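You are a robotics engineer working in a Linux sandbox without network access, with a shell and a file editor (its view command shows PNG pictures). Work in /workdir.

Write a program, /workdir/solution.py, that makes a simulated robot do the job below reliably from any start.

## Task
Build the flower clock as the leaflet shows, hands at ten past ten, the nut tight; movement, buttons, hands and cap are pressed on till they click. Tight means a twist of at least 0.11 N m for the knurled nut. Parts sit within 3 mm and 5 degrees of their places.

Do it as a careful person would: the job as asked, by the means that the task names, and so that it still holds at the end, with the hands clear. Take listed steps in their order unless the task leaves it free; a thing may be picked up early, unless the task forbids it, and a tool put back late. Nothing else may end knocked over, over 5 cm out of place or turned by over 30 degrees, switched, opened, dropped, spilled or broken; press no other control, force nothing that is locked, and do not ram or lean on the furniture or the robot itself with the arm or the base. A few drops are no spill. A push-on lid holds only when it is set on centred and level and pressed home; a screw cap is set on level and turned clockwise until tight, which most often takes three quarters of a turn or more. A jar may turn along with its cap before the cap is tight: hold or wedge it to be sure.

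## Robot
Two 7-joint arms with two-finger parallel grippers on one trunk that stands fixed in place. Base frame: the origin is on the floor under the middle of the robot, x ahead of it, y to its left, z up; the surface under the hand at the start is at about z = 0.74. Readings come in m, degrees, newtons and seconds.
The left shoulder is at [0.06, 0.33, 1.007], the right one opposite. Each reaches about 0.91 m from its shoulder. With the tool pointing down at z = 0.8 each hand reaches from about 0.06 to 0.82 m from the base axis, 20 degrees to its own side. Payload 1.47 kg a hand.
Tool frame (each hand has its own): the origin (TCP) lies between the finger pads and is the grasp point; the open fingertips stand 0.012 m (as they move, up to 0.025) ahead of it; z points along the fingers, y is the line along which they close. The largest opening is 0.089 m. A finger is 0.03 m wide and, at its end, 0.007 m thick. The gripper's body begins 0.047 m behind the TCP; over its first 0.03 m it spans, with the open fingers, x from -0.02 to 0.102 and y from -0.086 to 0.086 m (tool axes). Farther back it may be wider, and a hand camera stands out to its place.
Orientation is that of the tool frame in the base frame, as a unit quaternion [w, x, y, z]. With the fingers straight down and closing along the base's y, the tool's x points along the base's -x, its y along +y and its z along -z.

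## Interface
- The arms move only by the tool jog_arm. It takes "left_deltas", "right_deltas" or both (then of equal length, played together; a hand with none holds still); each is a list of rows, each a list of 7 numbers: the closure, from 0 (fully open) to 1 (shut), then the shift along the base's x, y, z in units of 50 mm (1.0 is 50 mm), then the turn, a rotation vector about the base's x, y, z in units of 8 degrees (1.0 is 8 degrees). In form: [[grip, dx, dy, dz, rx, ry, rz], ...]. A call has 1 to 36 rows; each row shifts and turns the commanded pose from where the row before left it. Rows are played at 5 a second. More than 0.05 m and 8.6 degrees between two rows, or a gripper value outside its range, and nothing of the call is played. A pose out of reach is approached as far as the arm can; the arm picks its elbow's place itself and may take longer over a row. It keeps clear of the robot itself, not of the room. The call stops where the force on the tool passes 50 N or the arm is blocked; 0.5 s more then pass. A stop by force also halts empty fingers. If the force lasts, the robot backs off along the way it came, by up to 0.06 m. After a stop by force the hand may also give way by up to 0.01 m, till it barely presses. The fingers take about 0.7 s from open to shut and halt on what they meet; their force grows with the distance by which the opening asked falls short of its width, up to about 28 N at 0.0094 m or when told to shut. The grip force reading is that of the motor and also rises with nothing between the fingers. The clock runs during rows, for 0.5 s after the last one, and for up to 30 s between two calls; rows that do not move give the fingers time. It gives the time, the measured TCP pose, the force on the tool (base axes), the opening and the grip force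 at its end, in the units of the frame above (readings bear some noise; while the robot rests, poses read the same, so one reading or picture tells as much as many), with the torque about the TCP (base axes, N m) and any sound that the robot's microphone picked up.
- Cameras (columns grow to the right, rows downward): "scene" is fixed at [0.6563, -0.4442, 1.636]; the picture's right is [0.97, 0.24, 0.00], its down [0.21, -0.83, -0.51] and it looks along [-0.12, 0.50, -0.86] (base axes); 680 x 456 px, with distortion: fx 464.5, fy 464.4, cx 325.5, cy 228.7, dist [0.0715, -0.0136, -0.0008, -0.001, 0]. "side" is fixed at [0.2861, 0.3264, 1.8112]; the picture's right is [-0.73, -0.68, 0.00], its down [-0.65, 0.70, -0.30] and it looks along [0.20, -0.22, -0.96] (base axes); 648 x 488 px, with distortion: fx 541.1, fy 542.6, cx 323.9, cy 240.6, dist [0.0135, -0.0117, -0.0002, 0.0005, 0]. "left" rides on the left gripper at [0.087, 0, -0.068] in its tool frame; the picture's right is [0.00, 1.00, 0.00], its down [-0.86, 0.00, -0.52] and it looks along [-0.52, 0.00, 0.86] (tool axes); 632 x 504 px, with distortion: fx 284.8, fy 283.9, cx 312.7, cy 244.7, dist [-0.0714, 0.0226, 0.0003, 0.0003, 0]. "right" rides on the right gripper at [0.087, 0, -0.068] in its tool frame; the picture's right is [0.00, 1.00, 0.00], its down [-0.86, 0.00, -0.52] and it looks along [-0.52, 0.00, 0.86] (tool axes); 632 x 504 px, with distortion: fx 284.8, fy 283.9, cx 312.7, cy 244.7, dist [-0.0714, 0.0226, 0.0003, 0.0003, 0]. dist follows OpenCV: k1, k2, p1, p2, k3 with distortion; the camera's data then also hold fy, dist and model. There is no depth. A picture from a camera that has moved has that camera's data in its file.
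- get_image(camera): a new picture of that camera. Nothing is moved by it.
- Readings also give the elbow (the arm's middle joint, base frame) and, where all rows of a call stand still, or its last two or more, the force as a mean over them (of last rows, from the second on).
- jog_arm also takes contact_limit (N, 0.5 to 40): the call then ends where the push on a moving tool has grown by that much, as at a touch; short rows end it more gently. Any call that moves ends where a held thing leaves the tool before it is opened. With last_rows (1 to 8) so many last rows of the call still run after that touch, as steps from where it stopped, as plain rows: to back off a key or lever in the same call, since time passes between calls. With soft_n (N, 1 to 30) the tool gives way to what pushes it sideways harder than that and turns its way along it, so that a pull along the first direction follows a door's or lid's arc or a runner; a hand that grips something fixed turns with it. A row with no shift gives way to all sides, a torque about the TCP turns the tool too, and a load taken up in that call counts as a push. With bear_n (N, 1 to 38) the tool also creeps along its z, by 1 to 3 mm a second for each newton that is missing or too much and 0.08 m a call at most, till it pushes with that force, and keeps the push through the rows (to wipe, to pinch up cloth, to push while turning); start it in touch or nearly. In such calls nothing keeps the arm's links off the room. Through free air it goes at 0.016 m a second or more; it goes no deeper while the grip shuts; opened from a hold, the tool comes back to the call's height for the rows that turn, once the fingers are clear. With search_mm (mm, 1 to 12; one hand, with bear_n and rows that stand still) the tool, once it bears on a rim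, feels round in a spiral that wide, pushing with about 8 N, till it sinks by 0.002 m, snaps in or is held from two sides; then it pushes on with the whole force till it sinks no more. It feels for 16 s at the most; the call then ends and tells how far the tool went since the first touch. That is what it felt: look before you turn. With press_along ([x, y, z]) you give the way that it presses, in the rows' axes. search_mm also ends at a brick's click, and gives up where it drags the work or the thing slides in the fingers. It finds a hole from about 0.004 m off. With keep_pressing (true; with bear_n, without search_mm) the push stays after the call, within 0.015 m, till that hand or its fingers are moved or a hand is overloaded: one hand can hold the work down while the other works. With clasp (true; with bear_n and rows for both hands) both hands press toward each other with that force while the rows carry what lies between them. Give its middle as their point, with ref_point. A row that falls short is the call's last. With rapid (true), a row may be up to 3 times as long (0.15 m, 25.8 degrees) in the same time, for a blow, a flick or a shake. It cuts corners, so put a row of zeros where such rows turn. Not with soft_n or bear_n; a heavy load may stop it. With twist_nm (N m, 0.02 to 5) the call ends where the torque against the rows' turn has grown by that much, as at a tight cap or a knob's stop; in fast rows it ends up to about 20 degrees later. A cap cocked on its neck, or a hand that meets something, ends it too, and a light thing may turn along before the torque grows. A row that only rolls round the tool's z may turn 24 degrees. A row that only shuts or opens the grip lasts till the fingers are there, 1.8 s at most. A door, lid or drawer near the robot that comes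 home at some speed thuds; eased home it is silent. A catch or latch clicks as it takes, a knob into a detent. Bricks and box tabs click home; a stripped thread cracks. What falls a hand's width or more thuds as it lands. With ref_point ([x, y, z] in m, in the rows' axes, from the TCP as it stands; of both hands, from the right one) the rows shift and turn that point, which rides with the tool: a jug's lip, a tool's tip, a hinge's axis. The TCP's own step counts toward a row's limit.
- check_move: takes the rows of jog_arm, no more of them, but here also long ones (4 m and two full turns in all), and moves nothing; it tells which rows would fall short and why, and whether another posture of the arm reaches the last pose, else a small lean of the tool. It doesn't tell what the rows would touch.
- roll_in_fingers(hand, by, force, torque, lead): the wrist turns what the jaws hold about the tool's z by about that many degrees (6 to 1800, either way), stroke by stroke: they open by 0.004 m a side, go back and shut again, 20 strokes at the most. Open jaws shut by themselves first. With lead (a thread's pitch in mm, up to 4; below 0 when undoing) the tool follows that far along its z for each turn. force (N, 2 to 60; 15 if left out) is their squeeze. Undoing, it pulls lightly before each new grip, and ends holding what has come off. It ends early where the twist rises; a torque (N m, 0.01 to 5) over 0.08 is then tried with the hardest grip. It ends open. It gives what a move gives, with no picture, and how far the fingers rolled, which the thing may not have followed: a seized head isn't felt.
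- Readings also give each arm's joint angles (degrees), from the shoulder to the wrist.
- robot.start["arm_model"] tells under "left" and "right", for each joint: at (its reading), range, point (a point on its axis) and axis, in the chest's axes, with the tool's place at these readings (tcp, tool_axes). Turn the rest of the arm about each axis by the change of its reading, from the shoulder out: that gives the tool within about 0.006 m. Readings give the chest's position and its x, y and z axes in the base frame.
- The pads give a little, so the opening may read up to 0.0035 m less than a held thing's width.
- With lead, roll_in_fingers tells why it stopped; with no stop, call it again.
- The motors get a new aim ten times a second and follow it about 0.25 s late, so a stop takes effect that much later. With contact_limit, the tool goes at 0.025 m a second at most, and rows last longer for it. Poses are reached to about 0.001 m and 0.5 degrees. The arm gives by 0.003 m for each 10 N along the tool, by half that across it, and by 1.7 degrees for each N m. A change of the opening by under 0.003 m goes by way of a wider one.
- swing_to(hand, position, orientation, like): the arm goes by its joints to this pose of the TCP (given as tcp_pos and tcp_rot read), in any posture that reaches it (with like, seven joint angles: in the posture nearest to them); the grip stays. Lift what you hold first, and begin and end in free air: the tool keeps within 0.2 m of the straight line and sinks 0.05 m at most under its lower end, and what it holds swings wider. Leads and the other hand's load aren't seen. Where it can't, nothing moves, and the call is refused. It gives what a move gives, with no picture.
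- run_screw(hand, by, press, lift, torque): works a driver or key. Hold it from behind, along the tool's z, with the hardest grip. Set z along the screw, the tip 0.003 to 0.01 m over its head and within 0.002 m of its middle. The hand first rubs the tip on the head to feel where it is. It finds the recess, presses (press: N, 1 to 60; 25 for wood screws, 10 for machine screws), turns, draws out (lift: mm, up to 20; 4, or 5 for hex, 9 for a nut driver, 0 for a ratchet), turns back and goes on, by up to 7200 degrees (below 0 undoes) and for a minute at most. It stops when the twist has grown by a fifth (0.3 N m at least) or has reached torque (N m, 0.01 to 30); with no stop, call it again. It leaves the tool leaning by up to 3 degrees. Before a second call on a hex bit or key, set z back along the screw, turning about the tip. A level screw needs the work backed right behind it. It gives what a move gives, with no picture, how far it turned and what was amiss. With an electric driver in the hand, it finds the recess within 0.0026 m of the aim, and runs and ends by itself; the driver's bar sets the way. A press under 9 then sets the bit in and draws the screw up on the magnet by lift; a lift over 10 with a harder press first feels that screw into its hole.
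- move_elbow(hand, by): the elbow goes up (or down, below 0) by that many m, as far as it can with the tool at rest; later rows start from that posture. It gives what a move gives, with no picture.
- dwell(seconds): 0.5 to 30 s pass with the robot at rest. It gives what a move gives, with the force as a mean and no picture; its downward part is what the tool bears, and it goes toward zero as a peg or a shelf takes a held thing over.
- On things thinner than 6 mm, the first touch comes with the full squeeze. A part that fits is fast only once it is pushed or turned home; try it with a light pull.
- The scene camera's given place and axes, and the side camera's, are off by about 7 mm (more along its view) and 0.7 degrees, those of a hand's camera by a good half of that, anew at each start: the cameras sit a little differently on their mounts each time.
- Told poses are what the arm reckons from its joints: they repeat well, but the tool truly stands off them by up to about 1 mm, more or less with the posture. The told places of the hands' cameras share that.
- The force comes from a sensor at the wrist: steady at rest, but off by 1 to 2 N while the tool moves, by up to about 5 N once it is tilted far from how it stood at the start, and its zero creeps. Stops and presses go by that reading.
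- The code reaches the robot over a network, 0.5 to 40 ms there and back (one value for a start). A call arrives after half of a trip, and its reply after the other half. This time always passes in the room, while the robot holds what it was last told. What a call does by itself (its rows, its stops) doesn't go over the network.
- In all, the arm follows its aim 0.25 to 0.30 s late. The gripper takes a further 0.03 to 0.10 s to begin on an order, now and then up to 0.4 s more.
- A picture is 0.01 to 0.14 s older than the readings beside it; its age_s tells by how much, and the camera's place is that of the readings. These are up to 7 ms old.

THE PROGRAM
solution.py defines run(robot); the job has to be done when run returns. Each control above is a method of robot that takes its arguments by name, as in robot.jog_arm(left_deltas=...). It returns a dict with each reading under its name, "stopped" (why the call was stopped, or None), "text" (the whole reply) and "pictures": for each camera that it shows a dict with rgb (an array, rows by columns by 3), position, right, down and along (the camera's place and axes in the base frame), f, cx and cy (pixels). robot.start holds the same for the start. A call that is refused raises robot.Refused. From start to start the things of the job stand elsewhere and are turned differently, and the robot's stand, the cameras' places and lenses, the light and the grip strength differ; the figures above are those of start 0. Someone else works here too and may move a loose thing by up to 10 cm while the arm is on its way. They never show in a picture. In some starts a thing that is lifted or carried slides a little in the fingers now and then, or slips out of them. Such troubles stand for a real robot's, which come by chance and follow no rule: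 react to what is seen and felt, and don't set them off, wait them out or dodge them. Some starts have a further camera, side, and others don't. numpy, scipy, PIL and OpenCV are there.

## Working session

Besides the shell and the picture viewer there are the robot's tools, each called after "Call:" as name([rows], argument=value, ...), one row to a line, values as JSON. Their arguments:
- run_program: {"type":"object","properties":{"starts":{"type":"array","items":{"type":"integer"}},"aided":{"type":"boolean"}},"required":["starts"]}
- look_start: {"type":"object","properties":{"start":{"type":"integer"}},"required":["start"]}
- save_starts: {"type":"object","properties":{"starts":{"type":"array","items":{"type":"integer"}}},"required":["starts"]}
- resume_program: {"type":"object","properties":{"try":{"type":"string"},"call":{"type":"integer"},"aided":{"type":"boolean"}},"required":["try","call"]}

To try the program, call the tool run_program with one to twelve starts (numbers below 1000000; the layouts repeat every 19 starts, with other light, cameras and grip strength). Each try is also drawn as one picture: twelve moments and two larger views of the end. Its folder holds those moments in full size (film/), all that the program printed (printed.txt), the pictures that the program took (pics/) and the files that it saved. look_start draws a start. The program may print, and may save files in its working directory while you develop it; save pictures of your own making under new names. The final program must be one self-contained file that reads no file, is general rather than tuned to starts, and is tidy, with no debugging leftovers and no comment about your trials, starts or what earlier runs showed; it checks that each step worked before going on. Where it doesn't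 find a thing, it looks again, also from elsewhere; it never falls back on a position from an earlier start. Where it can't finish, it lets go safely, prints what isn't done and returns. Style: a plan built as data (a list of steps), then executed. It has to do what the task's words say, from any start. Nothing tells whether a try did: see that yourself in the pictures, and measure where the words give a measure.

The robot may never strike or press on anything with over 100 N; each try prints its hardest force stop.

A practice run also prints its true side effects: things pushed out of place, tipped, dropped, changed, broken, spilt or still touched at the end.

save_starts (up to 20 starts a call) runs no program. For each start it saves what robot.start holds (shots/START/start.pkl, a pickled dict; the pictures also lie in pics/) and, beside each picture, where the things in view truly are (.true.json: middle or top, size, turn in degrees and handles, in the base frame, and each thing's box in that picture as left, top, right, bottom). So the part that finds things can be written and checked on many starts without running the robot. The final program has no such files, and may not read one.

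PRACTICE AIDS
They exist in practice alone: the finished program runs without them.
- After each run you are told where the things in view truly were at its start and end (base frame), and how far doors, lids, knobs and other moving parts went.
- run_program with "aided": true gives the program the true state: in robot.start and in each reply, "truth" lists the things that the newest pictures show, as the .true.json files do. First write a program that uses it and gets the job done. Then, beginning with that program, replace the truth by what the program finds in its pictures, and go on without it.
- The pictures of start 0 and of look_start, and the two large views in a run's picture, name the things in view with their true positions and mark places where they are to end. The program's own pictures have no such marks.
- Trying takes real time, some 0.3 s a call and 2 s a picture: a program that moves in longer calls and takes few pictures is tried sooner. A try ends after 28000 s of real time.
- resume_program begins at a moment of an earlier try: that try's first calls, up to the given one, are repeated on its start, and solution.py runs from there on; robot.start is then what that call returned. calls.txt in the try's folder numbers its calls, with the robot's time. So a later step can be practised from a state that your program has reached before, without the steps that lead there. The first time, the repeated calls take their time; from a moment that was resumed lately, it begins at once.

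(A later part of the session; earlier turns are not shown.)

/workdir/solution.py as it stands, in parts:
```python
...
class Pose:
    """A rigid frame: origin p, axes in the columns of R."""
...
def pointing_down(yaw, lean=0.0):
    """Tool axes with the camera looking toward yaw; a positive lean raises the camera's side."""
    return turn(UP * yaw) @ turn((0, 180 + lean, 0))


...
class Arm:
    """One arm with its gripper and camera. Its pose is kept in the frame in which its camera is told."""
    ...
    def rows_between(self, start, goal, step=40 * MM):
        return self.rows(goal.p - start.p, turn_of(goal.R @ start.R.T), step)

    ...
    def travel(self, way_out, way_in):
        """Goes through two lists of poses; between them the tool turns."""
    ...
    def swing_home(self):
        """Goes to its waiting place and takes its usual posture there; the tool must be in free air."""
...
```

```bash
cd /workdir; python - <<'E'
import pickle
d=pickle.load(open('shots/0/start.pkl','rb'))
for h in('left','right'):
    m=d['arm_model'][h]
    print(h,{k:v for k,v in m.items() if k!='joints'})
    for j in m['joints']: print('  ',j)
E
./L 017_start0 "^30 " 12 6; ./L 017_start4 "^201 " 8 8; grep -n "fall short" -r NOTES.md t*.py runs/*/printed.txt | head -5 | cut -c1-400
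```

```text
left {'at': [111.23, -48.59, -83.4, 100.73, -48.26, 87.66, -146.21], 'range': [[-175.0, 175.0], [-116.0, 118.0], [-175.0, 175.0], [-3.0, 181.0], [-175.0, 175.0], [-95.0, 178.0], [-175.0, 175.0]], 'point': [[0.06, 0.33, 0.0], [0.06, 0.33, 0.0], [0.1396, 0.5348, 0.1938], [0.1867, 0.5122, 0.1983], [0.5054, 0.3697, 0.2368], [0.5054, 0.3697, 0.2368], [0.5689, 0.3276, 0.14]], 'axis': [[0.0, 0.0, -1.0], [0.9321, -0.3622, 0.0], [-0.2716, -0.6991, -0.6615], [0.3452, 0.5708, -0.745], [-0.8321, 0.5533, 0.0383], [0.5537, 0.8327, 0.001], [-0.0026, 0.0006, 1.0]], 'slides': [False, False, False, False, False, False, False], 'tcp': [0.5693, 0.3275, -0.0098], 'tool_axes': [[-1.0, -0.0029, -0.0026], [-0.0029, 1.0, -0.0006], [0.0026, -0.0006, -1.0]]}
      purple button (398.8 -199.1 749.4) y0.0 t0.0 s0.65
      brass washer (541.5 -316.9 740.2) y0.0 t0.0 s0.57
=== step 0 movement after call 22
   plan_grasp 0.1s: movement (650.5 -260.6 749.3) y-3.0 t0.0 s0.92: right grip (650.5 -260.6 777.8) yaw 177 lean 0 in(-0.0 0.0 28.5) ground False play 0.006
23 45s l take.use.go.travel 8r d(-220.0 54.0 127.0) a35  -> (339.5 470.6 999.6) F[0.1, -0.2, -0.4] Tz0.0 w88.8 g0.0 q7 -126  
24 49s r take.go.travel 18r d(310.8 209.4 -157.1) a133  -> (651.5 -260.5 842.5) F[-0.1, -0.2, -0.1] Tz0.01 w68.0 g0.0 q7 29  
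   inspect 0.9s: movement (650.5 -260.6 749.3) y-3.0 t0.0 s0.92 -> movement (649.6 -258.5 749.4) y-2.7 t0.0 s0.64
   plan_grasp 0.1s: movement (649.6 -258.5 749.4) y-2.7 t0.0 s0.64: right grip (649.6 -258.5 777.9) yaw 177 lean 0 in(0.0 -0.0 28.5) ground False play 0.006
26 51s r take.grasp.go.travel 2r d(-0.7 1.6 -1.3) a1  -> (650.9 -258.5 841.9) F[-0.2, 0.0, -0.1] Tz0.0 w68.0 g0.0 q7 29  
27 52s r take.grasp.move 4r d(-0.1 -0.1 -50.5) a0  -> (650.8 -258.9 790.8) F[-0.4, -0.1, 0.2] Tz0.0 w68.0 g0.1 q7 30  
28 54s r take.grasp.feel 8r d(-0.0 0.3 -13.4) a0 {'cl': 2.0} -> (650.8 -258.9 777.9) F[-0.1, 0.1, 0.0] Tz0.0 w68.0 g0.1 q7 31  
29 56s r take.grasp.close_on 1r d(0.0 0.0 0.0) a0  -> (651.0 -258.8 778.2) F[-0.2, -0.2, 0.0] Tz0.0 w56.5 g27.6 q7 31  
30 60s r bring.go.travel 17r d(-108.4 378.2 67.1) a2  -> (554.0 72.2 845.3) F[-0.8, -0.1, -0.7] Tz0.01 w56.5 g27.8 q7 72  
31 61s r let_go.caught 4r d(0.0 0.0 3.0) a0  -> (554.0 71.4 848.4) F[-0.1, -0.2, -0.5] Tz0.0 w56.5 g27.9 q7 72  
32 63s r let_go.set_down.go.travel 4r d(-76.8 -81.5 -3.1) a0  -> (476.6 -9.3 845.1) F[-0.2, -0.2, -0.5] Tz0.01 w56.5 g28.0 q7 82  
33 64s r let_go.set_down.move 4r d(0.6 -0.8 -47.8) a1  -> (477.5 -10.7 797.7) F[-0.4, -0.3, -0.7] Tz0.0 w56.5 g28.0 q7 82  
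34 66s r let_go.set_down.feel 10r d(0.0 0.0 -26.0) a0 {'cl': 2.0} -> (477.7 -10.5 778.2) F[-0.3, 0.1, 0.5] Tz0.0 w56.5 g27.8 q7 82 STOP9 the force on the tool changed 
35 67s r let_go.set_down.release.open_to 1r d(0.0 0.0 0.0) a0  -> (477.7 -10.5 778.1) F[-0.2, -0.2, 0.0] Tz0.01 w63.2 g0.1 q7 82  
36 68s r let_go.open_to 1r d(0.0 0.0 0.0) a0  -> (477.7 -10.5 778.2) F[-0.2, -0.2, 0.0] Tz0.0 w71.2 g0.1 q7 82  
194 310s l take.use.go.travel 36r d(-248.3 400.3 158.6) a269  -> (340.3 469.8 1000.0) F[-0.4, 0.7, 0.2] Tz-0.01 w31.9 g0.0 q7 156  
195 313s r take.go.travel 13r d(345.6 180.9 -157.0) a28  -> (686.4 -290.1 842.8) F[0.0, 0.3, 0.6] Tz0.0 w36.1 g0.0 q7 -94  
   inspect 1.1s: purple button (686.5 -293.1 748.8) y-0.0 t0.0 s0.96 -> purple button (686.3 -292.8 748.9) y-0.0 t0.0 s0.83
   plan_grasp 0.2s: purple button (686.3 -292.8 748.9) y-0.0 t0.0 s0.83: right grip (685.2 -288.9 778.2) yaw -75 lean 12 in(-10.1 0.0 27.8) ground True play 0.006
197 316s r take.grasp.go.travel 4r d(-0.2 0.3 0.3) a0  -> (686.3 -290.3 842.9) F[0.0, 0.3, 0.2] Tz0.0 w36.1 g0.0 q7 -95  
198 317s r take.grasp.move 4r d(-0.2 0.6 -51.0) a0  -> (685.6 -289.6 791.5) F[-0.3, 0.0, 0.5] Tz-0.02 w36.1 g0.2 q7 -94  
199 319s r take.grasp.feel 8r d(0.5 -0.1 -13.6) a0 {'cl': 2.0} -> (686.4 -289.7 778.3) F[0.2, 0.3, 0.4] Tz0.01 w36.1 g0.1 q7 -92  
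200 320s r take.grasp.close_on 1r d(0.0 0.0 0.0) a0  -> (686.4 -289.8 778.3) F[0.1, 0.3, 0.5] Tz0.01 w23.5 g22.8 q7 -92  
201 324s r bring.go.travel 17r d(-24.5 363.8 67.5) a59  -> (662.4 58.1 846.5) F[-0.5, 0.6, -0.3] Tz-0.02 w23.5 g22.6 q7 11  
202 325s r let_go.caught 4r d(0.0 0.0 3.0) a0  -> (662.6 57.5 849.4) F[0.1, 0.2, -0.1] Tz-0.01 w23.5 g22.9 q7 10  
203 327s r let_go.set_down.go.travel 8r d(-152.6 -189.8 -3.6) a9  -> (510.5 -132.4 845.3) F[0.2, 0.3, 0.1] Tz0.0 w23.5 g23.4 q7 32  
204 329s r let_go.set_down.move 4r d(-0.5 0.1 -47.5) a0  -> (509.4 -132.2 798.5) F[0.3, 0.2, 0.0] Tz0.01 w23.5 g23.5 q7 33  
205 331s r let_go.set_down.feel 10r d(0.0 0.0 -26.0) a0 {'cl': 2.0} -> (509.8 -131.9 778.1) F[0.3, 0.1, 0.6] Tz0.02 w23.5 g22.7 q7 34 STOP9 the force on the tool changed 
206 332s r let_go.set_down.release.open_to 1r d(0.0 0.0 0.0) a0  -> (509.8 -131.9 778.1) F[0.2, 0.1, 0.2] Tz0.01 w30.5 g0.0 q7 34  
207 333s r let_go.open_to 1r d(0.0 0.0 0.0) a0  -> (509.8 -131.9 778.1) F[0.3, 0.1, 0.1] Tz0.01 w38.4 g0.1 q7 34  
208 335s r let_go.go.travel 6r d(0.0 0.0 65.0) a0  -> (510.0 -132.5 842.8) F[0.1, 0.2, -0.1] Tz-0.01 w38.4 g0.1 q7 32  
209 338s r find_clock.look_from.go.travel 17r d(113.0 201.4 105.7) a116  -> (602.1 33.4 929.0) F[-0.5, 0.3, 0.1] Tz0.0 w88.8 g0.0 q7 -74  
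runs/004_start0/printed.txt:73:{'stopped': None, 'text': 'right hand would fall short: row 1 (row 1: the arm is stretched; short by 0.152 m and 0.0 degrees; no clear posture reaches the last pose from here)', 'right hand would fall short': 'row 1 (row 1: the arm is stretched; short by 0.152 m and 0.0 degrees; no clear posture reaches the last pose from here)', 'pictures': {}}Traceback (most recent call last):
  File "<stdin>", line 6, in <module>
KeyError: 'joints'
```

View /workdir/runs/017_start2/film.png

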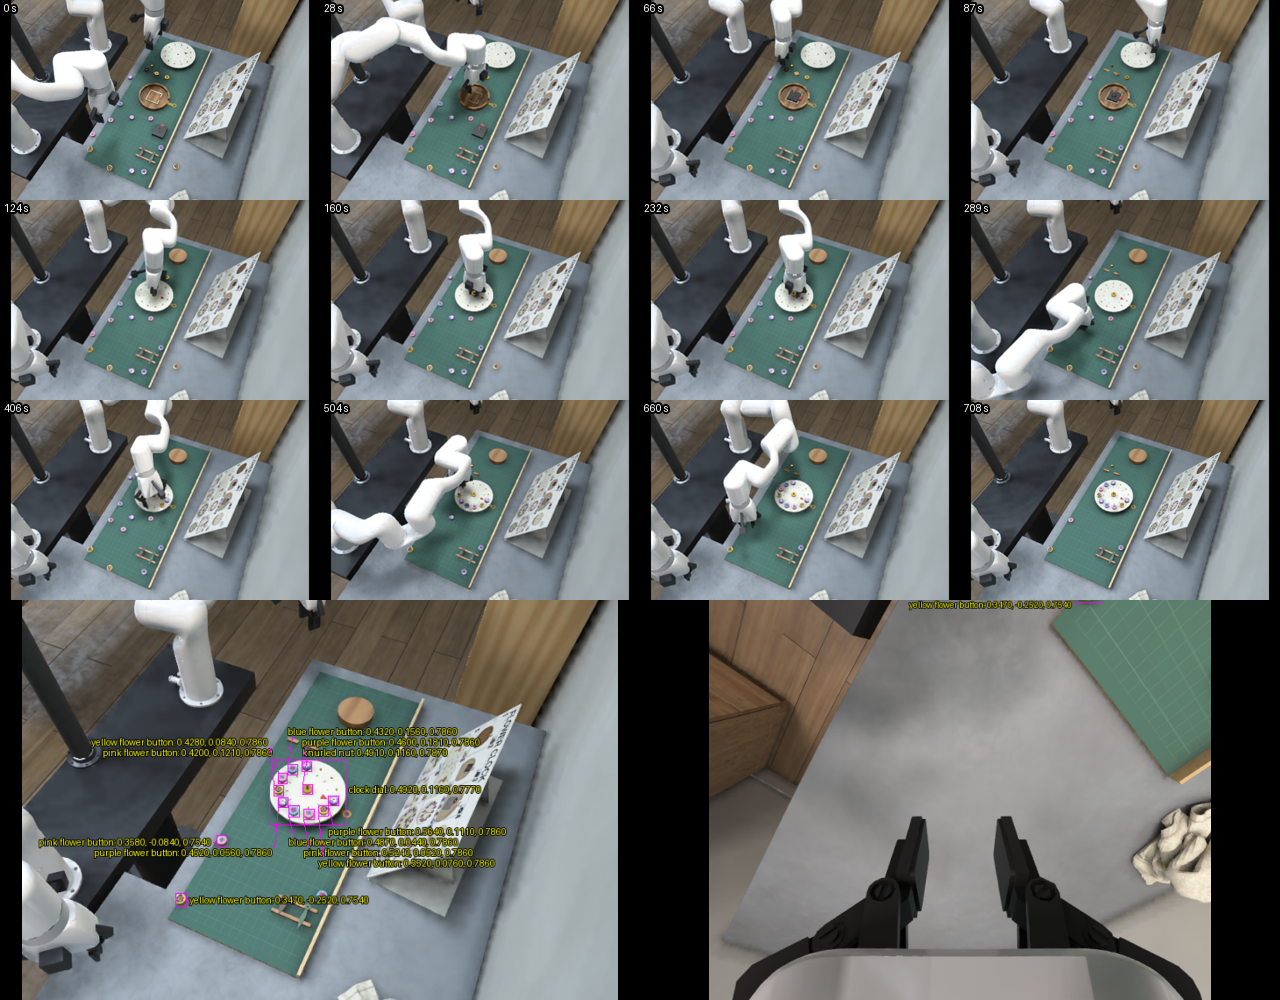

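```bash
cd /workdir; cat > /tmp/exp.py <<'E'

def run(robot):
    np.set_printoptions(precision=0,suppress=True,linewidth=200)
    arm=Arm(robot,'right'); left=Arm(robot,'left'); last={}
    rd=Arm.read
    def read(s,r): rd(s,r); last.update(r)
    Arm.read=read
    left.swing_home()
    pts=[(.65,-.26,177,0),(.54,.12,180,0),(.36,-.2,60,0),(.66,.07,-20,12),(.4,.26,0,0),(.72,-.45,-30,0),(.45,.1,100,0),(.33,.1,0,0),(.6,.15,170,24),(.34,-.47,-50,0)]
    def show(t): print(t,f"t{last['time']:.0f}",np.array(last['right_joint angles']),np.array(last['right_elbow'])*100,end=' ')
    for mode in 'ABC':
        global POSTURE
        POSTURE=[55,-35,-30,125,-20,80,-110] if mode=='A' else [-25,-25,0,100,0,110,-110]
        arm.swing_home(); show(mode); print()
        for x,y,yaw,lean in pts:
            g=Pose((x,y,.845),pointing_down(yaw,lean))
            try: arm.travel([arm.pose],[g]); m=''
            except Trouble:
                m=robot.check_move(right_deltas=arm.rows_between(arm.pose,g))['text'][-150:]
            show(f'{x},{y},{yaw}')
            if mode=='C' and abs(last['right_joint angles'][4])>15:
                try: arm.read(robot.move_elbow(hand='right',by=.2)); show('| up'); print(np.round((arm.pose.p-g.p)*1000),end='')
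                except robot.Refused as e: print(e,end='')
            print(m)
E
cat src/[a-y]_*.py /tmp/exp.py > solution.py
```

```text
(no output)
```

Call:
run_program(starts=[0])

```text
start 0: the program ran to its end; ended at 169 s after 46 calls; force stops 0; side effects: none; picture: runs/018_start0/film.png
truly, at the start (base frame, m): rubber washer middle [0.432, 0.265, 0.758], turned -90.0 degrees; brass washer middle [0.492, 0.265, 0.758], turned -90.0 degrees; clock dial middle [0.552, 0.42, 0.774], turned -55.0 degrees; clock movement middle [0.658, -0.259, 0.774], turned -93.0 degrees; knurled nut middle [0.552, 0.265, 0.753], turned -90.0 degrees; purple flower button middle [0.674, -0.039, 0.754], turned -77.0 degrees; yellow flower button middle [0.667, -0.097, 0.754], turned 104.0 degrees; pink flower button middle [0.394, 0.033, 0.754], turned -69.0 degrees; blue flower button middle [0.567, -0.044, 0.754], turned -13.0 degrees; purple flower button middle [0.46, -0.256, 0.754], turned 133.0 degrees; yellow flower button middle [0.531, -0.297, 0.754], turned 160.0 degrees; pink flower button middle [0.401, -0.023, 0.754], turned 151.0 degrees; blue flower button middle [0.623, -0.069, 0.754], turned -20.0 degrees; purple flower button middle [0.401, -0.199, 0.754], turned -38.0 degrees; yellow flower button middle [0.485, -0.186, 0.754], turned 83.0 degrees; pink flower button middle [0.576, -0.222, 0.754], turned -10.0 degrees
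truly, at the end (base frame, m): rubber washer middle [0.432, 0.265, 0.758], turned -90.0 degrees; brass washer middle [0.492, 0.265, 0.758], turned -90.0 degrees; clock dial middle [0.552, 0.42, 0.774], turned -55.0 degrees; clock movement middle [0.658, -0.259, 0.774], turned -93.0 degrees; knurled nut middle [0.552, 0.265, 0.753], turned -90.0 degrees; purple flower button middle [0.674, -0.039, 0.754], turned -77.0 degrees; yellow flower button middle [0.667, -0.097, 0.754], turned 104.0 degrees; pink flower button middle [0.394, 0.033, 0.754], turned -69.0 degrees; blue flower button middle [0.567, -0.044, 0.754], turned -13.0 degrees; purple flower button middle [0.46, -0.256, 0.754], turned 133.0 degrees; yellow flower button middle [0.531, -0.297, 0.754], turned 160.0 degrees; pink flower button middle [0.401, -0.023, 0.754], turned 151.0 degrees; blue flower button middle [0.623, -0.069, 0.754], turned -20.0 degrees; purple flower button middle [0.401, -0.199, 0.754], turned -38.0 degrees; yellow flower button middle [0.485, -0.186, 0.754], turned 83.0 degrees; pink flower button middle [0.576, -0.222, 0.754], turned -10.0 degrees
5,-30 t35 [   2.   50.  -21.   67.   17.   67. -168.] [ 31. -34. 116.] 
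0.45,0.1,100 t42 [ 92.  44. -57.  97.  41.  63. 102.] [  9. -10. 120.] 
0.33,0.1,0 t50 [  72.   16.  -15.  118.    6.   46. -126.] [ 11. -21. 127.] 
0.6,0.15,170 t55 [ 78.  64. -55.  69.  34.  53.  42.] [ 16.  -7. 111.] 
0.34,-0.47,-50 t60 [  36.  -41.  -65.  155.  -46.   55. -121.] [ -5. -47. 124.] 
B t62 [  12.  -38.  -31.  140.  -19.   75. -138.] [ -8. -39. 126.] 
0.65,-0.26,177 t66 [ 21.  32. -17.  95.  11.  55.   3.] [ 25. -27. 123.] 
0.54,0.12,180 t69 [ 50.  45. -10.  73.   8.  63.  39.] [ 22. -15. 118.] 
0.36,-0.2,60 t73 [ 53. -18. -31. 155. -14.  41. 154.] [  5. -38. 130.] 
0.66,0.07,-20 t81 [  29.   73.    5.   21.    6.   91. -115.] [ 32. -18. 104.]  m and 7.0 degrees; no clear posture reaches the last pose from here; it does with the tool turned by [28.0, -10.0, -6.0] degrees about the base axes)
0.4,0.26,0 t84 [  52.   52.   15.   62.  -13.   68. -114.] [ 21. -12. 115.] 
0.72,-0.45,-30 t89 [  -9.   48.   -3.   67.    2.   65. -161.] [ 31. -37. 117.] 
0.45,0.1,100 t96 [ 74.  32. -31.  98.  20.  55. 115.] [ 14. -15. 123.] 
0.33,0.1,0 t104 [  45.   16.   13.  118.   -5.   46. -118.] [ 14. -23. 127.] 
0.6,0.15,170 t109 [ 70.  55. -37.  71.  12.  48.  53.] [ 18.  -9. 114.] 
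0.34,-0.47,-50 t114 [  21.  -28.  -50.  157.  -30.   46. -134.] [ -2. -40. 128.] 
C t116 [  13.  -39.  -31.  140.  -20.   75. -137.] [ -8. -39. 126.] 
0.65,-0.26,177 t120 [ 21.  32. -18.  95.  11.  54.   3.] [ 25. -27. 123.] 
0.54,0.12,180 t123 [ 50.  45. -10.  72.   8.  64.  39.] [ 23. -15. 118.] 
0.36,-0.2,60 t127 [ 53. -18. -31. 155. -14.  41. 154.] [  5. -38. 130.] 
0.66,0.07,-20 t135 [  29.   73.    5.   21.    6.   91. -115.] [ 32. -18. 104.]  m and 7.0 degrees; no clear posture reaches the last pose from here; it does with the tool turned by [28.0, -10.0, -6.0] degrees about the base axes)
0.4,0.26,0 t138 [  54.   51.   11.   62.  -10.   67. -115.] [ 21. -11. 115.] 
0.72,-0.45,-30 t142 [  -6.   48.   -6.   67.    5.   65. -162.] [ 31. -36. 116.] 
0.45,0.1,100 t149 [ 78.  35. -37.  98.  24.  56. 113.] [ 13. -14. 122.] | up t150 [ 75.  33. -32.  98.  21.  55. 115.] [ 14. -15. 123.] [ 0.  2. -0.]
0.33,0.1,0 t158 [  44.   16.   14.  118.   -5.   46. -119.] [ 15. -23. 127.] 
0.6,0.15,170 t163 [ 71.  55. -38.  71.  14.  48.  52.] [ 18.  -9. 114.] 
0.34,-0.47,-50 t168 [  21.  -27.  -50.  157.  -29.   46. -135.] [ -2. -40. 128.] | up t169 [   1.  -21.  -29.  158.  -15.   42. -146.] [ -0. -36. 130.] [1. 0. 1.]
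```

```bash
cd /workdir; head -8 runs/018_start0/printed.txt | cut -c1-260; python - <<'E'
import pickle
d=pickle.load(open('shots/0/start.pkl','rb'))
print(d['arm_model']['right'])
E
```

```text
A t8 [  37.  -52.  -46.  138.  -35.   85. -122.] [ -8. -49. 122.] 
0.65,-0.26,177 t13 [ 42.  40. -46.  93.  32.  60. -10.] [ 25. -21. 121.] 
0.54,0.12,180 t16 [ 68.  51. -39.  72.  32.  68.  28.] [ 19. -11. 116.] 
0.36,-0.2,60 t20 [ 138.   37. -113.  153.   44.   53.  110.] [ -3. -19. 125.] 
0.66,0.07,-20 t28 [  32.   72.   -9.   22.   19.   91. -118.] [ 32. -18. 104.]  m and 7.0 degrees; no clear posture reaches the last pose from here; it does with the tool turned by [28.0, -10.0, -6.0] degrees about the base axes)
0.4,0.26,0 t30 [  61.   50.   -2.   63.    2.   67. -121.] [ 19. -10. 115.] 
0.72,-0.45,-30 t35 [   2.   50.  -21.   67.   17.   67. -168.] [ 31. -34. 116.] 
0.45,0.1,100 t42 [ 92.  44. -57.  97.  41.  63. 102.] [  9. -10. 120.] 
{'at': [49.52, -18.19, -12.09, 116.87, -3.79, 80.92, -141.36], 'range': [[-175.0, 175.0], [-116.0, 118.0], [-175.0, 175.0], [-3.0, 181.0], [-175.0, 175.0], [-95.0, 178.0], [-175.0, 175.0]], 'point': [[0.06, -0.33, 0.0], [0.06, -0.33, 0.0], [0.0006, -0.3996, 0.2784], [0.0407, -0.3696, 0.2944], [0.3176, -0.1549, 0.3169], [0.3176, -0.1549, 0.3169], [0.3771, -0.1074, 0.22]], 'axis': [[0.0, 0.0, 1.0], [-0.7606, 0.6492, 0.0], [-0.2026, -0.2374, 0.9501], [-0.6146, 0.7861, 0.0654], [0.7716, 0.6164, -0.1572], [-0.6241, 0.7813, 0.0002], [0.0004, 0.0005, -1.0]], 'slides': [False, False, False, False, False, False, False], 'tcp': [0.3771, -0.1074, 0.0702], 'tool_axes': [[-1.0, 0.0004, -0.0004], [0.0004, 1.0, 0.0005], [0.0004, 0.0005, -1.0]]}
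```

```bash
cd /workdir; W=150 ./L 017_start0 "=== step 3" 0 22; echo; W=150 ./L 017_start1 "=== step 4" 0 200 | grep -v "see_\|gap" | sed -n '8,30p;62,100p' | cut -c1-140
```

```text
=== step 3 brass washer after call 99
   plan_grasp 0.1s: brass washer (493.6 264.7 757.3) y-0.0 t0.0 s1.00: left grip (493.6 264.7 780.2) yaw -165 lean 0 in(-0.0 -0.0 22.9) ground False p
100 165s l take.go.travel 15r d(-84.2 207.1 0.9) a105  -> (492.7 265.7 843.4) F[0.0, -0.2, -0.1] Tz0.0 w34.0 g0.1 q7 -4  
   inspect 0.4s: brass washer (493.6 264.7 757.3) y-0.0 t0.0 s1.00 -> brass washer (493.2 264.8 757.3) y-0.0 t0.0 s1.00
   plan_grasp 0.1s: brass washer (493.2 264.8 757.3) y-0.0 t0.0 s1.00: left grip (493.2 264.8 780.2) yaw -165 lean 0 in(0.0 0.0 22.9) ground False pla
102 167s l take.grasp.go.travel 2r d(-0.7 -0.5 -1.5) a0  -> (492.0 265.2 842.1) F[-0.3, -0.2, 0.1] Tz0.01 w34.0 g0.0 q7 -5  
103 168s l take.grasp.move 4r d(0.0 0.1 -48.0) a0  -> (491.8 265.6 793.9) F[0.1, -0.6, 0.1] Tz0.01 w34.0 g0.0 q7 -9  
104 170s l take.grasp.feel 8r d(0.2 -0.3 -13.8) a0 {'cl': 2.0} -> (491.8 265.1 780.2) F[0.1, -0.4, 0.2] Tz0.0 w34.0 g0.0 q7 -10  
105 171s l take.grasp.close_on 1r d(0.0 0.0 0.0) a0  -> (491.8 265.1 780.2) F[0.0, -0.3, 0.6] Tz0.01 w21.2 g2.6 q7 -10  
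106 174s l bring.go.travel 10r d(50.2 -145.4 61.7) a15  -> (541.9 119.6 841.5) F[0.2, -0.2, 0.3] Tz0.01 w21.2 g2.9 q7 23  
   see_load: (0.1 -0.1 22.8) y15.0 t179.8 world (543.1 119.7 818.5) y15.0 t0.1 [sup 0.93 n96 b-0.06]
   see_clock 0.1s: True (543.0 119.5 781.5) y-0.1 t0.2 [sup 0.97 n711 b-0.08]
   gap: 36.9 off (0.1 0.3 36.9)
108 176s l bring.feel 8r d(-0.1 -0.3 -28.1) a0 {'cl': 2.0} -> (542.0 119.0 813.0) F[-0.1, -0.1, 0.2] Tz0.01 w21.2 g2.9 q7 22  
   see_load: (-0.8 -0.1 23.0) y15.0 t179.9 world (542.7 118.6 790.3) y15.0 t0.3 [sup 0.89 n96 b-0.62]
   see_clock 0.1s: True (543.3 119.2 781.7) y-0.1 t0.2 [sup 0.97 n758 b-0.12]
   gap: 8.6 off (-0.6 -0.5 8.6)
110 178s l lower.settles.feel 8r d(0.6 0.5 -11.4) a0 {'cl': 2.0} -> (542.5 120.2 806.5) F[-0.1, -0.7, 0.6] Tz0.01 w20.4 g1.4 q7 21 STOP7 the force on 
111 179s l let_go.open_to 1r d(0.0 0.0 0.0) a0  -> (542.5 120.2 806.5) F[0.1, -0.2, 0.0] Tz0.0 w28.3 g0.2 q7 21  
112 180s l let_go.go.travel 4r d(0.0 0.0 35.4) a0  -> (542.8 120.0 842.0) F[0.0, -0.2, 0.4] Tz0.01 w28.3 g0.0 q7 24  
113 186s l find_clock.look_from.go.travel 25r d(28.5 -0.2 107.2) a185  -> (571.4 120.3 949.9) F[-0.1, -0.5, 0.0] Tz0.01 w88.8 g0.1 q7 -142  
   see_clock 0.1s: True (543.4 119.0 782.1) y-0.0 t0.0 [sup 0.98 n622 b-0.08]
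115 190s l take_in_place.look_from.go.travel 17r d(-29.1 -0.8 -105.4) a133  -> (542.1 118.7 844.0) F[-0.2, -0.4, -0.1] Tz0.04 w88.8 g0.0 q7 -38  

111 181s l take.grasp.feel 8r d(-0.0 -0.3 -13.8) a0 {'cl': 2.0} -> (602.1 165.2 776.3) F[-0.4, -0.2, 0.4] Tz0.0 w36.8 g0.1 q7 -92  
112 182s l take.grasp.close_on 1r d(0.0 0.0 0.0) a0  -> (602.1 165.1 776.2) F[-0.4, -0.2, 0.3] Tz0.0 w23.9 g27.6 q7 -92  
113 188s l bring.go.travel 30r d(-8.9 -144.7 68.1) a195  -> (592.8 21.3 844.6) F[-0.5, -0.1, -0.2] Tz0.01 w23.9 g28.0 q7 109  
115 191s l bring.feel 8r d(0.8 -0.8 -26.5) a0 {'cl': 2.0} -> (593.6 20.9 818.1) F[-0.1, 0.3, -0.1] Tz0.01 w23.9 g27.9 q7 110  
117 193s l lower.settles.feel 6r d(-0.0 -0.5 -7.8) a0 {'cl': 2.0} -> (593.6 20.8 814.6) F[0.1, 0.1, 0.3] Tz0.03 w23.7 g28.1 q7 110 STOP5 the
118 194s l screw.rest 3r d(0.0 0.0 0.0) a0  -> (593.6 20.8 814.6) F[0.0, 0.3, 0.2] Tz0.02 w23.7 g27.9 q7 110  
119 195s l screw.shift 2r d(-0.8 0.5 -4.4) a0  -> (593.4 20.8 814.6) F[0.4, 0.9, 5.7] Tz0.02 w23.2 g28.1 q7 110  
120 198s l screw 14r d(0.0 0.0 0.0) a265 {'twist_nm': 0.06} -> (592.5 20.8 814.0) F[-2.3, 1.8, 6.0] Tz0.03 w23.2 g28.3 q7 -154  
121 199s l screw.ease.shift 2r d(0.6 -0.3 3.1) a0  -> (592.9 20.6 814.1) F[-2.5, 1.0, 2.1] Tz0.02 w23.2 g27.5 q7 -155  
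122 200s l screw.ease.shift 2r d(0.2 -0.1 1.1) a0  -> (593.8 20.6 814.0) F[-1.4, 0.3, -2.4] Tz-0.01 w23.2 g28.1 q7 -155  
123 201s l screw.regrip.open_to 1r d(0.0 0.0 0.0) a0  -> (593.3 20.6 814.2) F[-0.3, -0.1, 0.4] Tz0.0 w34.5 g0.1 q7 -155  
124 205s l screw.regrip 16r d(0.0 0.0 0.0) a310  -> (593.3 20.3 814.8) F[-0.2, -0.1, 0.1] Tz0.0 w34.5 g0.0 q7 154  
126 206s l screw.regrip.move 2r d(1.6 0.1 -4.4) a0  -> (594.7 20.8 810.6) F[0.1, 0.2, 0.3] Tz0.0 w34.5 g0.1 q7 153  
127 207s l screw.regrip.close_on 1r d(0.0 0.0 0.0) a0  -> (594.6 20.7 810.7) F[-0.2, 0.2, 0.5] Tz0.01 w23.9 g27.9 q7 153  
128 208s l screw.rest 3r d(0.0 0.0 0.0) a0  -> (594.6 20.7 810.7) F[-0.2, 0.2, 0.6] Tz0.01 w23.9 g28.0 q7 153  
129 209s l screw.shift 2r d(-0.8 0.5 -4.4) a0  -> (594.6 20.4 810.4) F[-2.5, 2.0, 7.5] Tz0.0 w23.2 g27.5 q7 153  
130 214s l screw 16r d(0.0 0.0 0.0) a308 {'twist_nm': 0.06} -> (594.0 20.3 809.5) F[-1.8, -0.3, 5.9] Tz0.01 w23.2 g28.4 q7 -153  
131 215s l screw.ease.shift 2r d(0.6 -0.3 3.0) a0  -> (594.4 20.2 809.5) F[-2.5, 0.5, 2.3] Tz0.0 w23.2 g28.0 q7 -153  
132 216s l screw.ease.shift 2r d(0.2 -0.1 1.2) a0  -> (594.4 20.2 809.5) F[-0.5, -0.6, 0.3] Tz-0.02 w23.2 g28.4 q7 -153  
133 217s l screw.regrip.open_to 1r d(0.0 0.0 0.0) a0  -> (594.9 20.8 810.2) F[-0.3, 0.0, 0.0] Tz0.0 w34.5 g0.0 q7 -153  
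134 221s l screw.regrip 16r d(0.0 0.0 0.0) a308  -> (595.0 20.5 809.9) F[-0.3, 0.1, 0.2] Tz0.0 w34.5 g0.0 q7 154  
136 222s l screw.regrip.move 2r d(0.4 -0.4 0.5) a0  -> (594.9 20.5 809.9) F[-0.2, 0.2, 0.4] Tz0.0 w34.5 g0.0 q7 154  
137 223s l screw.regrip.close_on 1r d(0.0 0.0 0.0) a0  -> (595.9 20.7 810.4) F[-0.6, 0.7, 1.6] Tz0.0 w23.9 g28.1 q7 153  
172 280s l screw.ease.shift 2r d(0.3 -0.2 1.5) a0  -> (595.1 21.0 809.8) F[-0.5, 0.2, 0.2] Tz0.01 w23.2 g27.6 q7 -153  
173 282s l screw.regrip.open_to 1r d(0.0 0.0 0.0) a0  -> (595.5 20.7 810.5) F[-0.3, 0.1, 0.2] Tz0.0 w34.5 g0.0 q7 -153  
174 286s l screw.regrip 16r d(0.0 0.0 0.0) a308  -> (596.0 21.2 810.1) F[-0.4, 0.2, 0.4] Tz0.0 w34.5 g0.1 q7 153  
176 287s l screw.regrip.move 2r d(-0.7 0.2 0.5) a0  -> (595.2 21.1 811.0) F[-0.3, 0.1, 0.1] Tz0.0 w34.5 g0.0 q7 153  
177 288s l screw.regrip.close_on 1r d(0.0 0.0 0.0) a0  -> (595.0 21.1 810.9) F[-0.8, -0.1, 0.1] Tz0.01 w23.9 g28.0 q7 153  
178 289s l screw.rest 3r d(0.0 0.0 0.0) a0  -> (595.0 21.1 810.9) F[-0.9, -0.1, 0.1] Tz0.01 w23.9 g28.0 q7 153  
179 290s l screw.shift 2r d(-0.8 0.5 -4.4) a0  -> (595.0 21.2 810.9) F[-0.7, 0.2, 7.1] Tz0.02 w23.9 g28.5 q7 154  
180 294s l screw 16r d(0.0 0.0 0.0) a308 {'twist_nm': 0.06} -> (594.9 21.2 809.7) F[-0.3, -0.8, 0.4] Tz-0.05 w23.2 g28.1 q7 -152 STOP16 the 
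181 295s l screw.tighten.shift 2r d(-1.2 0.7 -6.3) a0  -> (594.8 21.3 809.7) F[-0.9, 0.1, 8.5] Tz0.0 w23.2 g27.8 q7 -152  
182 297s l screw.tighten 6r d(0.0 0.0 0.0) a7  -> (594.8 21.3 809.6) F[-0.9, 0.3, 8.2] Tz0.06 w23.2 g28.0 q7 -159  
183 298s l screw.tighten.shift 2r d(-0.4 0.2 -2.0) a0  -> (594.7 21.4 809.6) F[0.5, 0.5, 10.7] Tz0.03 w23.2 g28.1 q7 -159  
184 300s l screw.tighten 6r d(0.0 0.0 0.0) a7  -> (594.8 21.3 809.6) F[0.1, 0.7, 10.8] Tz0.07 w23.2 g28.3 q7 -166  
185 300s l screw.ease.shift 2r d(1.0 -0.6 5.4) a0  -> (594.9 21.2 809.6) F[0.1, 0.7, 4.4] Tz0.06 w23.2 g27.8 q7 -166  
186 302s l screw.ease.shift 2r d(0.4 -0.3 2.3) a0  -> (594.9 21.2 809.6) F[-0.2, -0.1, 0.5] Tz0.02 w23.2 g28.4 q7 -166  
187 302s l screw.regrip.open_to 1r d(0.0 0.0 0.0) a0  -> (594.9 21.3 809.5) F[-0.5, 0.4, 0.3] Tz0.01 w34.5 g0.0 q7 -166  
188 306s l screw.regrip 16r d(0.0 0.0 0.0) a321  -> (594.5 21.3 808.8) F[-0.5, 0.2, 0.0] Tz0.01 w34.5 g0.1 q7 153  
190 307s l screw.regrip.move 2r d(0.6 0.1 1.7) a0  -> (595.3 21.4 810.7) F[-0.3, 0.2, 0.4] Tz0.01 w34.5 g0.0 q7 153  
191 308s l screw.regrip.close_on 1r d(0.0 0.0 0.0) a0  -> (595.1 21.2 810.9) F[-0.9, 0.1, 0.7] Tz-0.04 w23.7 g27.6 q7 153  
192 309s l screw.rest 3r d(0.0 0.0 0.0) a0  -> (595.2 21.2 810.9) F[-0.9, -0.1, 0.7] Tz-0.04 w23.7 g28.4 q7 153  
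193 310s l screw.shift 2r d(-0.8 0.5 -4.4) a0  -> (595.1 21.3 810.8) F[-0.2, -0.2, 5.8] Tz-0.08 w23.7 g27.8 q7 153  
194 311s l screw 16r d(0.0 0.0 0.0) a308 {'twist_nm': 0.06} -> (595.2 21.7 810.5) F[-0.3, -0.3, -0.1] Tz-0.05 w23.2 g28.3 q7 146 STOP2 the t
195 312s l screw.tighten.shift 2r d(-1.2 0.7 -6.5) a0  -> (595.2 21.7 810.5) F[-1.4, 2.3, 9.0] Tz-0.02 w23.2 g27.9 q7 146  
196 314s l screw.tighten 6r d(0.0 0.0 0.0) a7  -> (595.3 21.8 810.3) F[-2.0, 2.0, 9.0] Tz0.12 w23.2 g27.8 q7 140  
197 315s l screw.tighten.shift 2r d(-0.3 0.2 -1.5) a0  -> (595.2 21.9 810.3) F[-0.2, 0.5, 11.2] Tz0.09 w23.2 g27.9 q7 140  
198 317s l screw.tighten 6r d(0.0 0.0 0.0) a7  -> (595.2 21.8 810.1) F[-0.2, 1.1, 11.0] Tz0.17 w23.2 g27.7 q7 133  
199 318s l screw.ease.shift 2r d(1.1 -0.6 5.5) a0  -> (595.2 21.7 810.1) F[0.0, 0.5, 3.5] Tz0.12 w23.2 g28.3 q7 133  
200 319s l screw.ease.shift 2r d(0.3 -0.2 1.8) a0  -> (595.5 21.9 810.1) F[-0.5, 0.0, 0.4] Tz0.12 w23.2 g27.9 q7 132  
201 320s l release.open_to 1r d(0.0 0.0 0.0) a0  -> (595.5 21.9 810.1) F[-0.4, -0.2, -0.1] Tz0.01 w31.3 g0.2 q7 132  
202 321s l confirm.on_seat.go.travel 4r d(0.0 0.0 31.6) a0  -> (594.5 21.5 841.7) F[-0.4, 0.0, -0.1] Tz0.01 w31.3 g0.0 q7 132  
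   seen_at: nut (596.2 20.3 782.4) y3.2 t0.0 s0.94 miss (-0.3 -0.5 -0.8) y-0.0 t0.0 [sup 0.94 n69 b0.01]
=== step 5 purple button at 12 after call 203
   plan_grasp 0.2s: purple button (612.0 -118.8 754.3) y-120.0 t26.4 s0.86: right CARRY (610.7 -120.7 781.6) yaw 57 lean 0 in(-2.3 0.0 27.3)
204 327s l take.use.go.travel 25r d(-255.4 449.2 158.2) a198  -> (340.3 470.9 1000.4) F[-0.5, 0.4, 0.2] Tz0.0 w31.3 g0.1 q7 -88  
205 330s r take.go.travel 15r d(271.9 348.2 -158.2) a107  -> (611.6 -120.1 841.6) F[-0.2, 0.5, -0.5] Tz0.01 w35.7 g0.0 q7 108  
   inspect 0.2s: purple button (612.0 -118.8 754.3) y-120.0 t26.4 s0.86 -> purple button (610.2 -121.8 749.0) y0.0 t0.0 s0.94
   plan_grasp 0.2s: purple button (610.2 -121.8 749.0) y0.0 t0.0 s0.94: right grip (610.2 -121.8 776.9) yaw 60 lean 0 in(0.0 -0.0 27.9) grou
207 332s r take.grasp.go.travel 2r d(-0.4 -1.7 -0.4) a3  -> (611.5 -122.6 841.7) F[-0.1, 0.6, -0.2] Tz0.0 w35.7 g0.1 q7 104  
208 334s r take.grasp.move 4r d(-0.3 0.7 -51.2) a0  -> (610.9 -121.6 790.1) F[-0.3, 0.6, 0.0] Tz0.0 w35.7 g0.1 q7 103  
209 336s r take.grasp.feel 8r d(0.3 -0.3 -13.6) a0 {'cl': 2.0} -> (611.1 -121.7 776.4) F[-0.2, 0.5, 0.0] Tz0.0 w35.7 g0.1 q7 103  
```

```bash
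cd /workdir; W=160 ./L 017_start1 "see_load: TROUBLE" 14 1; echo; W=160 ./L 017_start2 "TROUBLE the pink|=== step 7" 0 50 | sed -n '8,30p'; grep -c wiggle runs/017_*/log.txt
```

```text
385 597s l confirm.on_seat.go.travel 4r d(0.0 0.0 32.5) a0  -> (629.4 86.3 841.3) F[-0.3, 0.2, -0.4] Tz0.01 w30.4 g0.1 q7 -18  
   see_clock 0.1s: True (597.8 21.0 781.0) y3.3 t0.2 [sup 0.70 n1272 b-0.04]
   seen_at: pink button (630.7 85.0 781.8) y3.3 t0.2 s0.75 miss (0.6 -0.4 1.0) y-0.0 t0.0 [sup 0.75 n95 b-0.02]
=== step 16 blue button at 11 after call 386
   plan_grasp 0.2s: blue button (501.8 -390.7 749.1) y-0.0 t0.0 s0.89: right grip (502.5 -391.4 779.2) yaw -45 lean 24 in(-11.3 -0.0 27.9) ground True play 0.00
387 602s l take.use.go.travel 17r d(-290.4 384.6 158.9) a103  -> (339.3 470.9 998.9) F[-0.5, 0.3, -0.4] Tz0.0 w30.4 g0.0 q7 -124  
388 604s r take.go.travel 7r d(162.8 78.4 -156.0) a24  -> (503.3 -391.1 844.3) F[0.4, -0.1, -0.4] Tz0.02 w36.1 g0.0 q7 -114  
   inspect 0.1s: blue button (501.8 -390.7 749.1) y-0.0 t0.0 s0.89 -> blue button (501.8 -390.7 749.0) y-0.0 t0.0 s0.77
   plan_grasp 0.2s: blue button (501.8 -390.7 749.0) y-0.0 t0.0 s0.77: right grip (502.5 -391.5 779.1) yaw -45 lean 24 in(-11.3 -0.0 27.9) ground True play 0.00
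390 605s r take.grasp.go.travel 2r d(0.5 -0.5 -0.6) a0  -> (504.4 -392.5 843.2) F[0.7, -0.3, -0.2] Tz0.03 w36.1 g0.0 q7 -114  
391 606s r take.grasp.move 4r d(-0.7 0.7 -50.6) a0  -> (503.6 -391.3 793.2) F[0.8, -0.5, -0.1] Tz0.02 w36.1 g0.0 q7 -114  
392 609s r take.grasp.feel 9r d(0.1 -0.5 -14.6) a0 {'cl': 2.0} -> (503.7 -392.0 779.0) F[0.6, -0.1, -0.2] Tz0.03 w36.1 g0.1 q7 -114  
393 610s r take.grasp.close_on 1r d(0.0 0.0 0.0) a0  -> (503.8 -391.8 778.1) F[0.6, -0.3, -0.2] Tz0.02 w23.7 g28.1 q7 -114  
394 614s r bring.go.travel 18r d(155.5 451.1 68.4) a42  -> (659.1 59.6 846.9) F[0.6, -0.3, -0.3] Tz0.02 w23.7 g27.8 q7 -49  
   see_load: TROUBLE the blue button does not sit right in the fingers
396 616s r let_go.caught 4r d(0.0 0.0 3.0) a0  -> (659.5 58.9 850.2) F[0.6, -0.6, -0.3] Tz0.03 w23.7 g27.6 q7 -49  

237 368s r take.grasp.feel 8r d(0.1 0.6 -13.6) a0 {'cl': 2.0} -> (314.8 -180.2 768.3) F[-0.1, -0.3, -0.3] Tz0.0 w35.6 g0.1 q7 85  
238 369s r take.grasp.close_on 1r d(0.0 0.0 0.0) a0  -> (314.8 -180.2 768.3) F[-0.3, -0.3, -0.1] Tz0.0 w23.6 g28.0 q7 85  
239 372s r bring.go.travel 14r d(209.4 232.1 76.6) a26  -> (523.8 52.6 844.4) F[0.1, -0.6, 0.1] Tz-0.01 w23.6 g28.0 q7 50  
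   see_load 0.2s: (-3.2 -0.0 31.2) y0.0 t179.1 world (520.5 50.1 813.8) y26.2 t0.7 [sup 0.82 n109 b-0.60]
   see_clock 0.1s: True (491.9 115.0 782.1) y-3.6 t0.3 [sup 0.92 n878 b0.10]
   gap: 31.7 off (-3.4 -0.5 31.7)
241 374s r bring.feel 8r d(3.4 0.5 -25.5) a0 {'cl': 2.0} -> (527.7 52.8 819.3) F[-0.1, -0.3, -0.1] Tz-0.01 w23.6 g28.0 q7 49  
   see_load 0.2s: (-3.6 0.0 31.1) y0.0 t179.2 world (524.0 50.2 788.7) y26.2 t0.7 [sup 0.64 n114 b0.08]
   see_clock 0.1s: True (491.9 115.1 781.9) y-3.6 t0.3 [sup 0.86 n885 b0.12]
   gap: 6.9 off (0.2 -0.4 6.9)
243 377s r lower.settles.feel 8r d(-0.2 0.4 -11.9) a0 {'cl': 4} -> (527.6 53.6 813.4) F[-0.1, -0.3, 0.8] Tz0.0 w23.6 g27.8 q7 50 STOP7 the force on the tool cha
   gap: 1.0 off (0.0 0.4 1.0)
244 378s r press.feel 5r d(-1.3 -1.0 -7.5) a0 {'cl': 5.0} -> (527.4 53.4 813.4) F[-0.2, -0.3, 1.0] Tz0.0 w23.6 g27.5 q7 50 STOP4 the force on the tool changed 
245 380s r press.feel 8r d(-2.2 -1.8 -13.0) a0 {'cl': 10.0} -> (527.4 53.4 813.4) F[-0.1, -0.4, 1.4] Tz-0.01 w23.6 g28.0 q7 50 STOP6 the force on the tool chang
246 382s r press.feel 11r d(-3.1 -2.6 -18.5) a0 {'cl': 15.0} -> (527.6 53.6 812.9) F[-0.7, -0.6, 2.1] Tz0.0 w23.6 g28.1 q7 50 STOP8 the force on the tool change
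247 383s r press.caught.ease.shift 2r d(0.2 0.1 1.0) a0  -> (527.7 52.5 813.0) F[-0.5, -0.6, 0.5] Tz0.0 w23.6 g27.7 q7 49  
248 384s r press.caught 4r d(0.0 0.0 3.0) a0  -> (527.5 52.9 816.0) F[-0.3, -0.4, -0.1] Tz-0.01 w23.6 g28.1 q7 49  
249 386s r let_go.caught 4r d(0.0 0.0 3.0) a0  -> (527.7 52.9 819.1) F[-0.1, -0.2, -0.1] Tz0.0 w23.6 g27.8 q7 49  
250 388s r let_go.set_down.go.travel 9r d(-91.9 -156.5 29.1) a6  -> (435.4 -103.7 848.4) F[0.0, -0.3, 0.0] Tz0.0 w23.6 g28.4 q7 59  
251 389s r let_go.set_down.move 4r d(0.4 0.1 -48.2) a0  -> (436.2 -103.2 800.5) F[-0.1, -0.3, 0.1] Tz0.0 w23.6 g28.0 q7 60  
252 392s r let_go.set_down.feel 10r d(0.0 0.0 -26.0) a0 {'cl': 2.0} -> (435.4 -103.2 780.0) F[-0.6, -0.3, 0.5] Tz0.0 w23.6 g27.4 q7 61 STOP9 the force on the to
253 393s r let_go.set_down.release.open_to 1r d(0.0 0.0 0.0) a0  -> (435.7 -103.5 780.0) F[-0.3, -0.2, 0.1] Tz0.0 w30.8 g0.1 q7 61  
254 394s r let_go.open_to 1r d(0.0 0.0 0.0) a0  -> (435.7 -103.5 780.0) F[-0.2, -0.4, 0.1] Tz0.0 w38.8 g0.1 q7 61  
runs/017_start0/log.txt:0
runs/017_start1/log.txt:2
runs/017_start2/log.txt:0
runs/017_start4/log.txt:2
```

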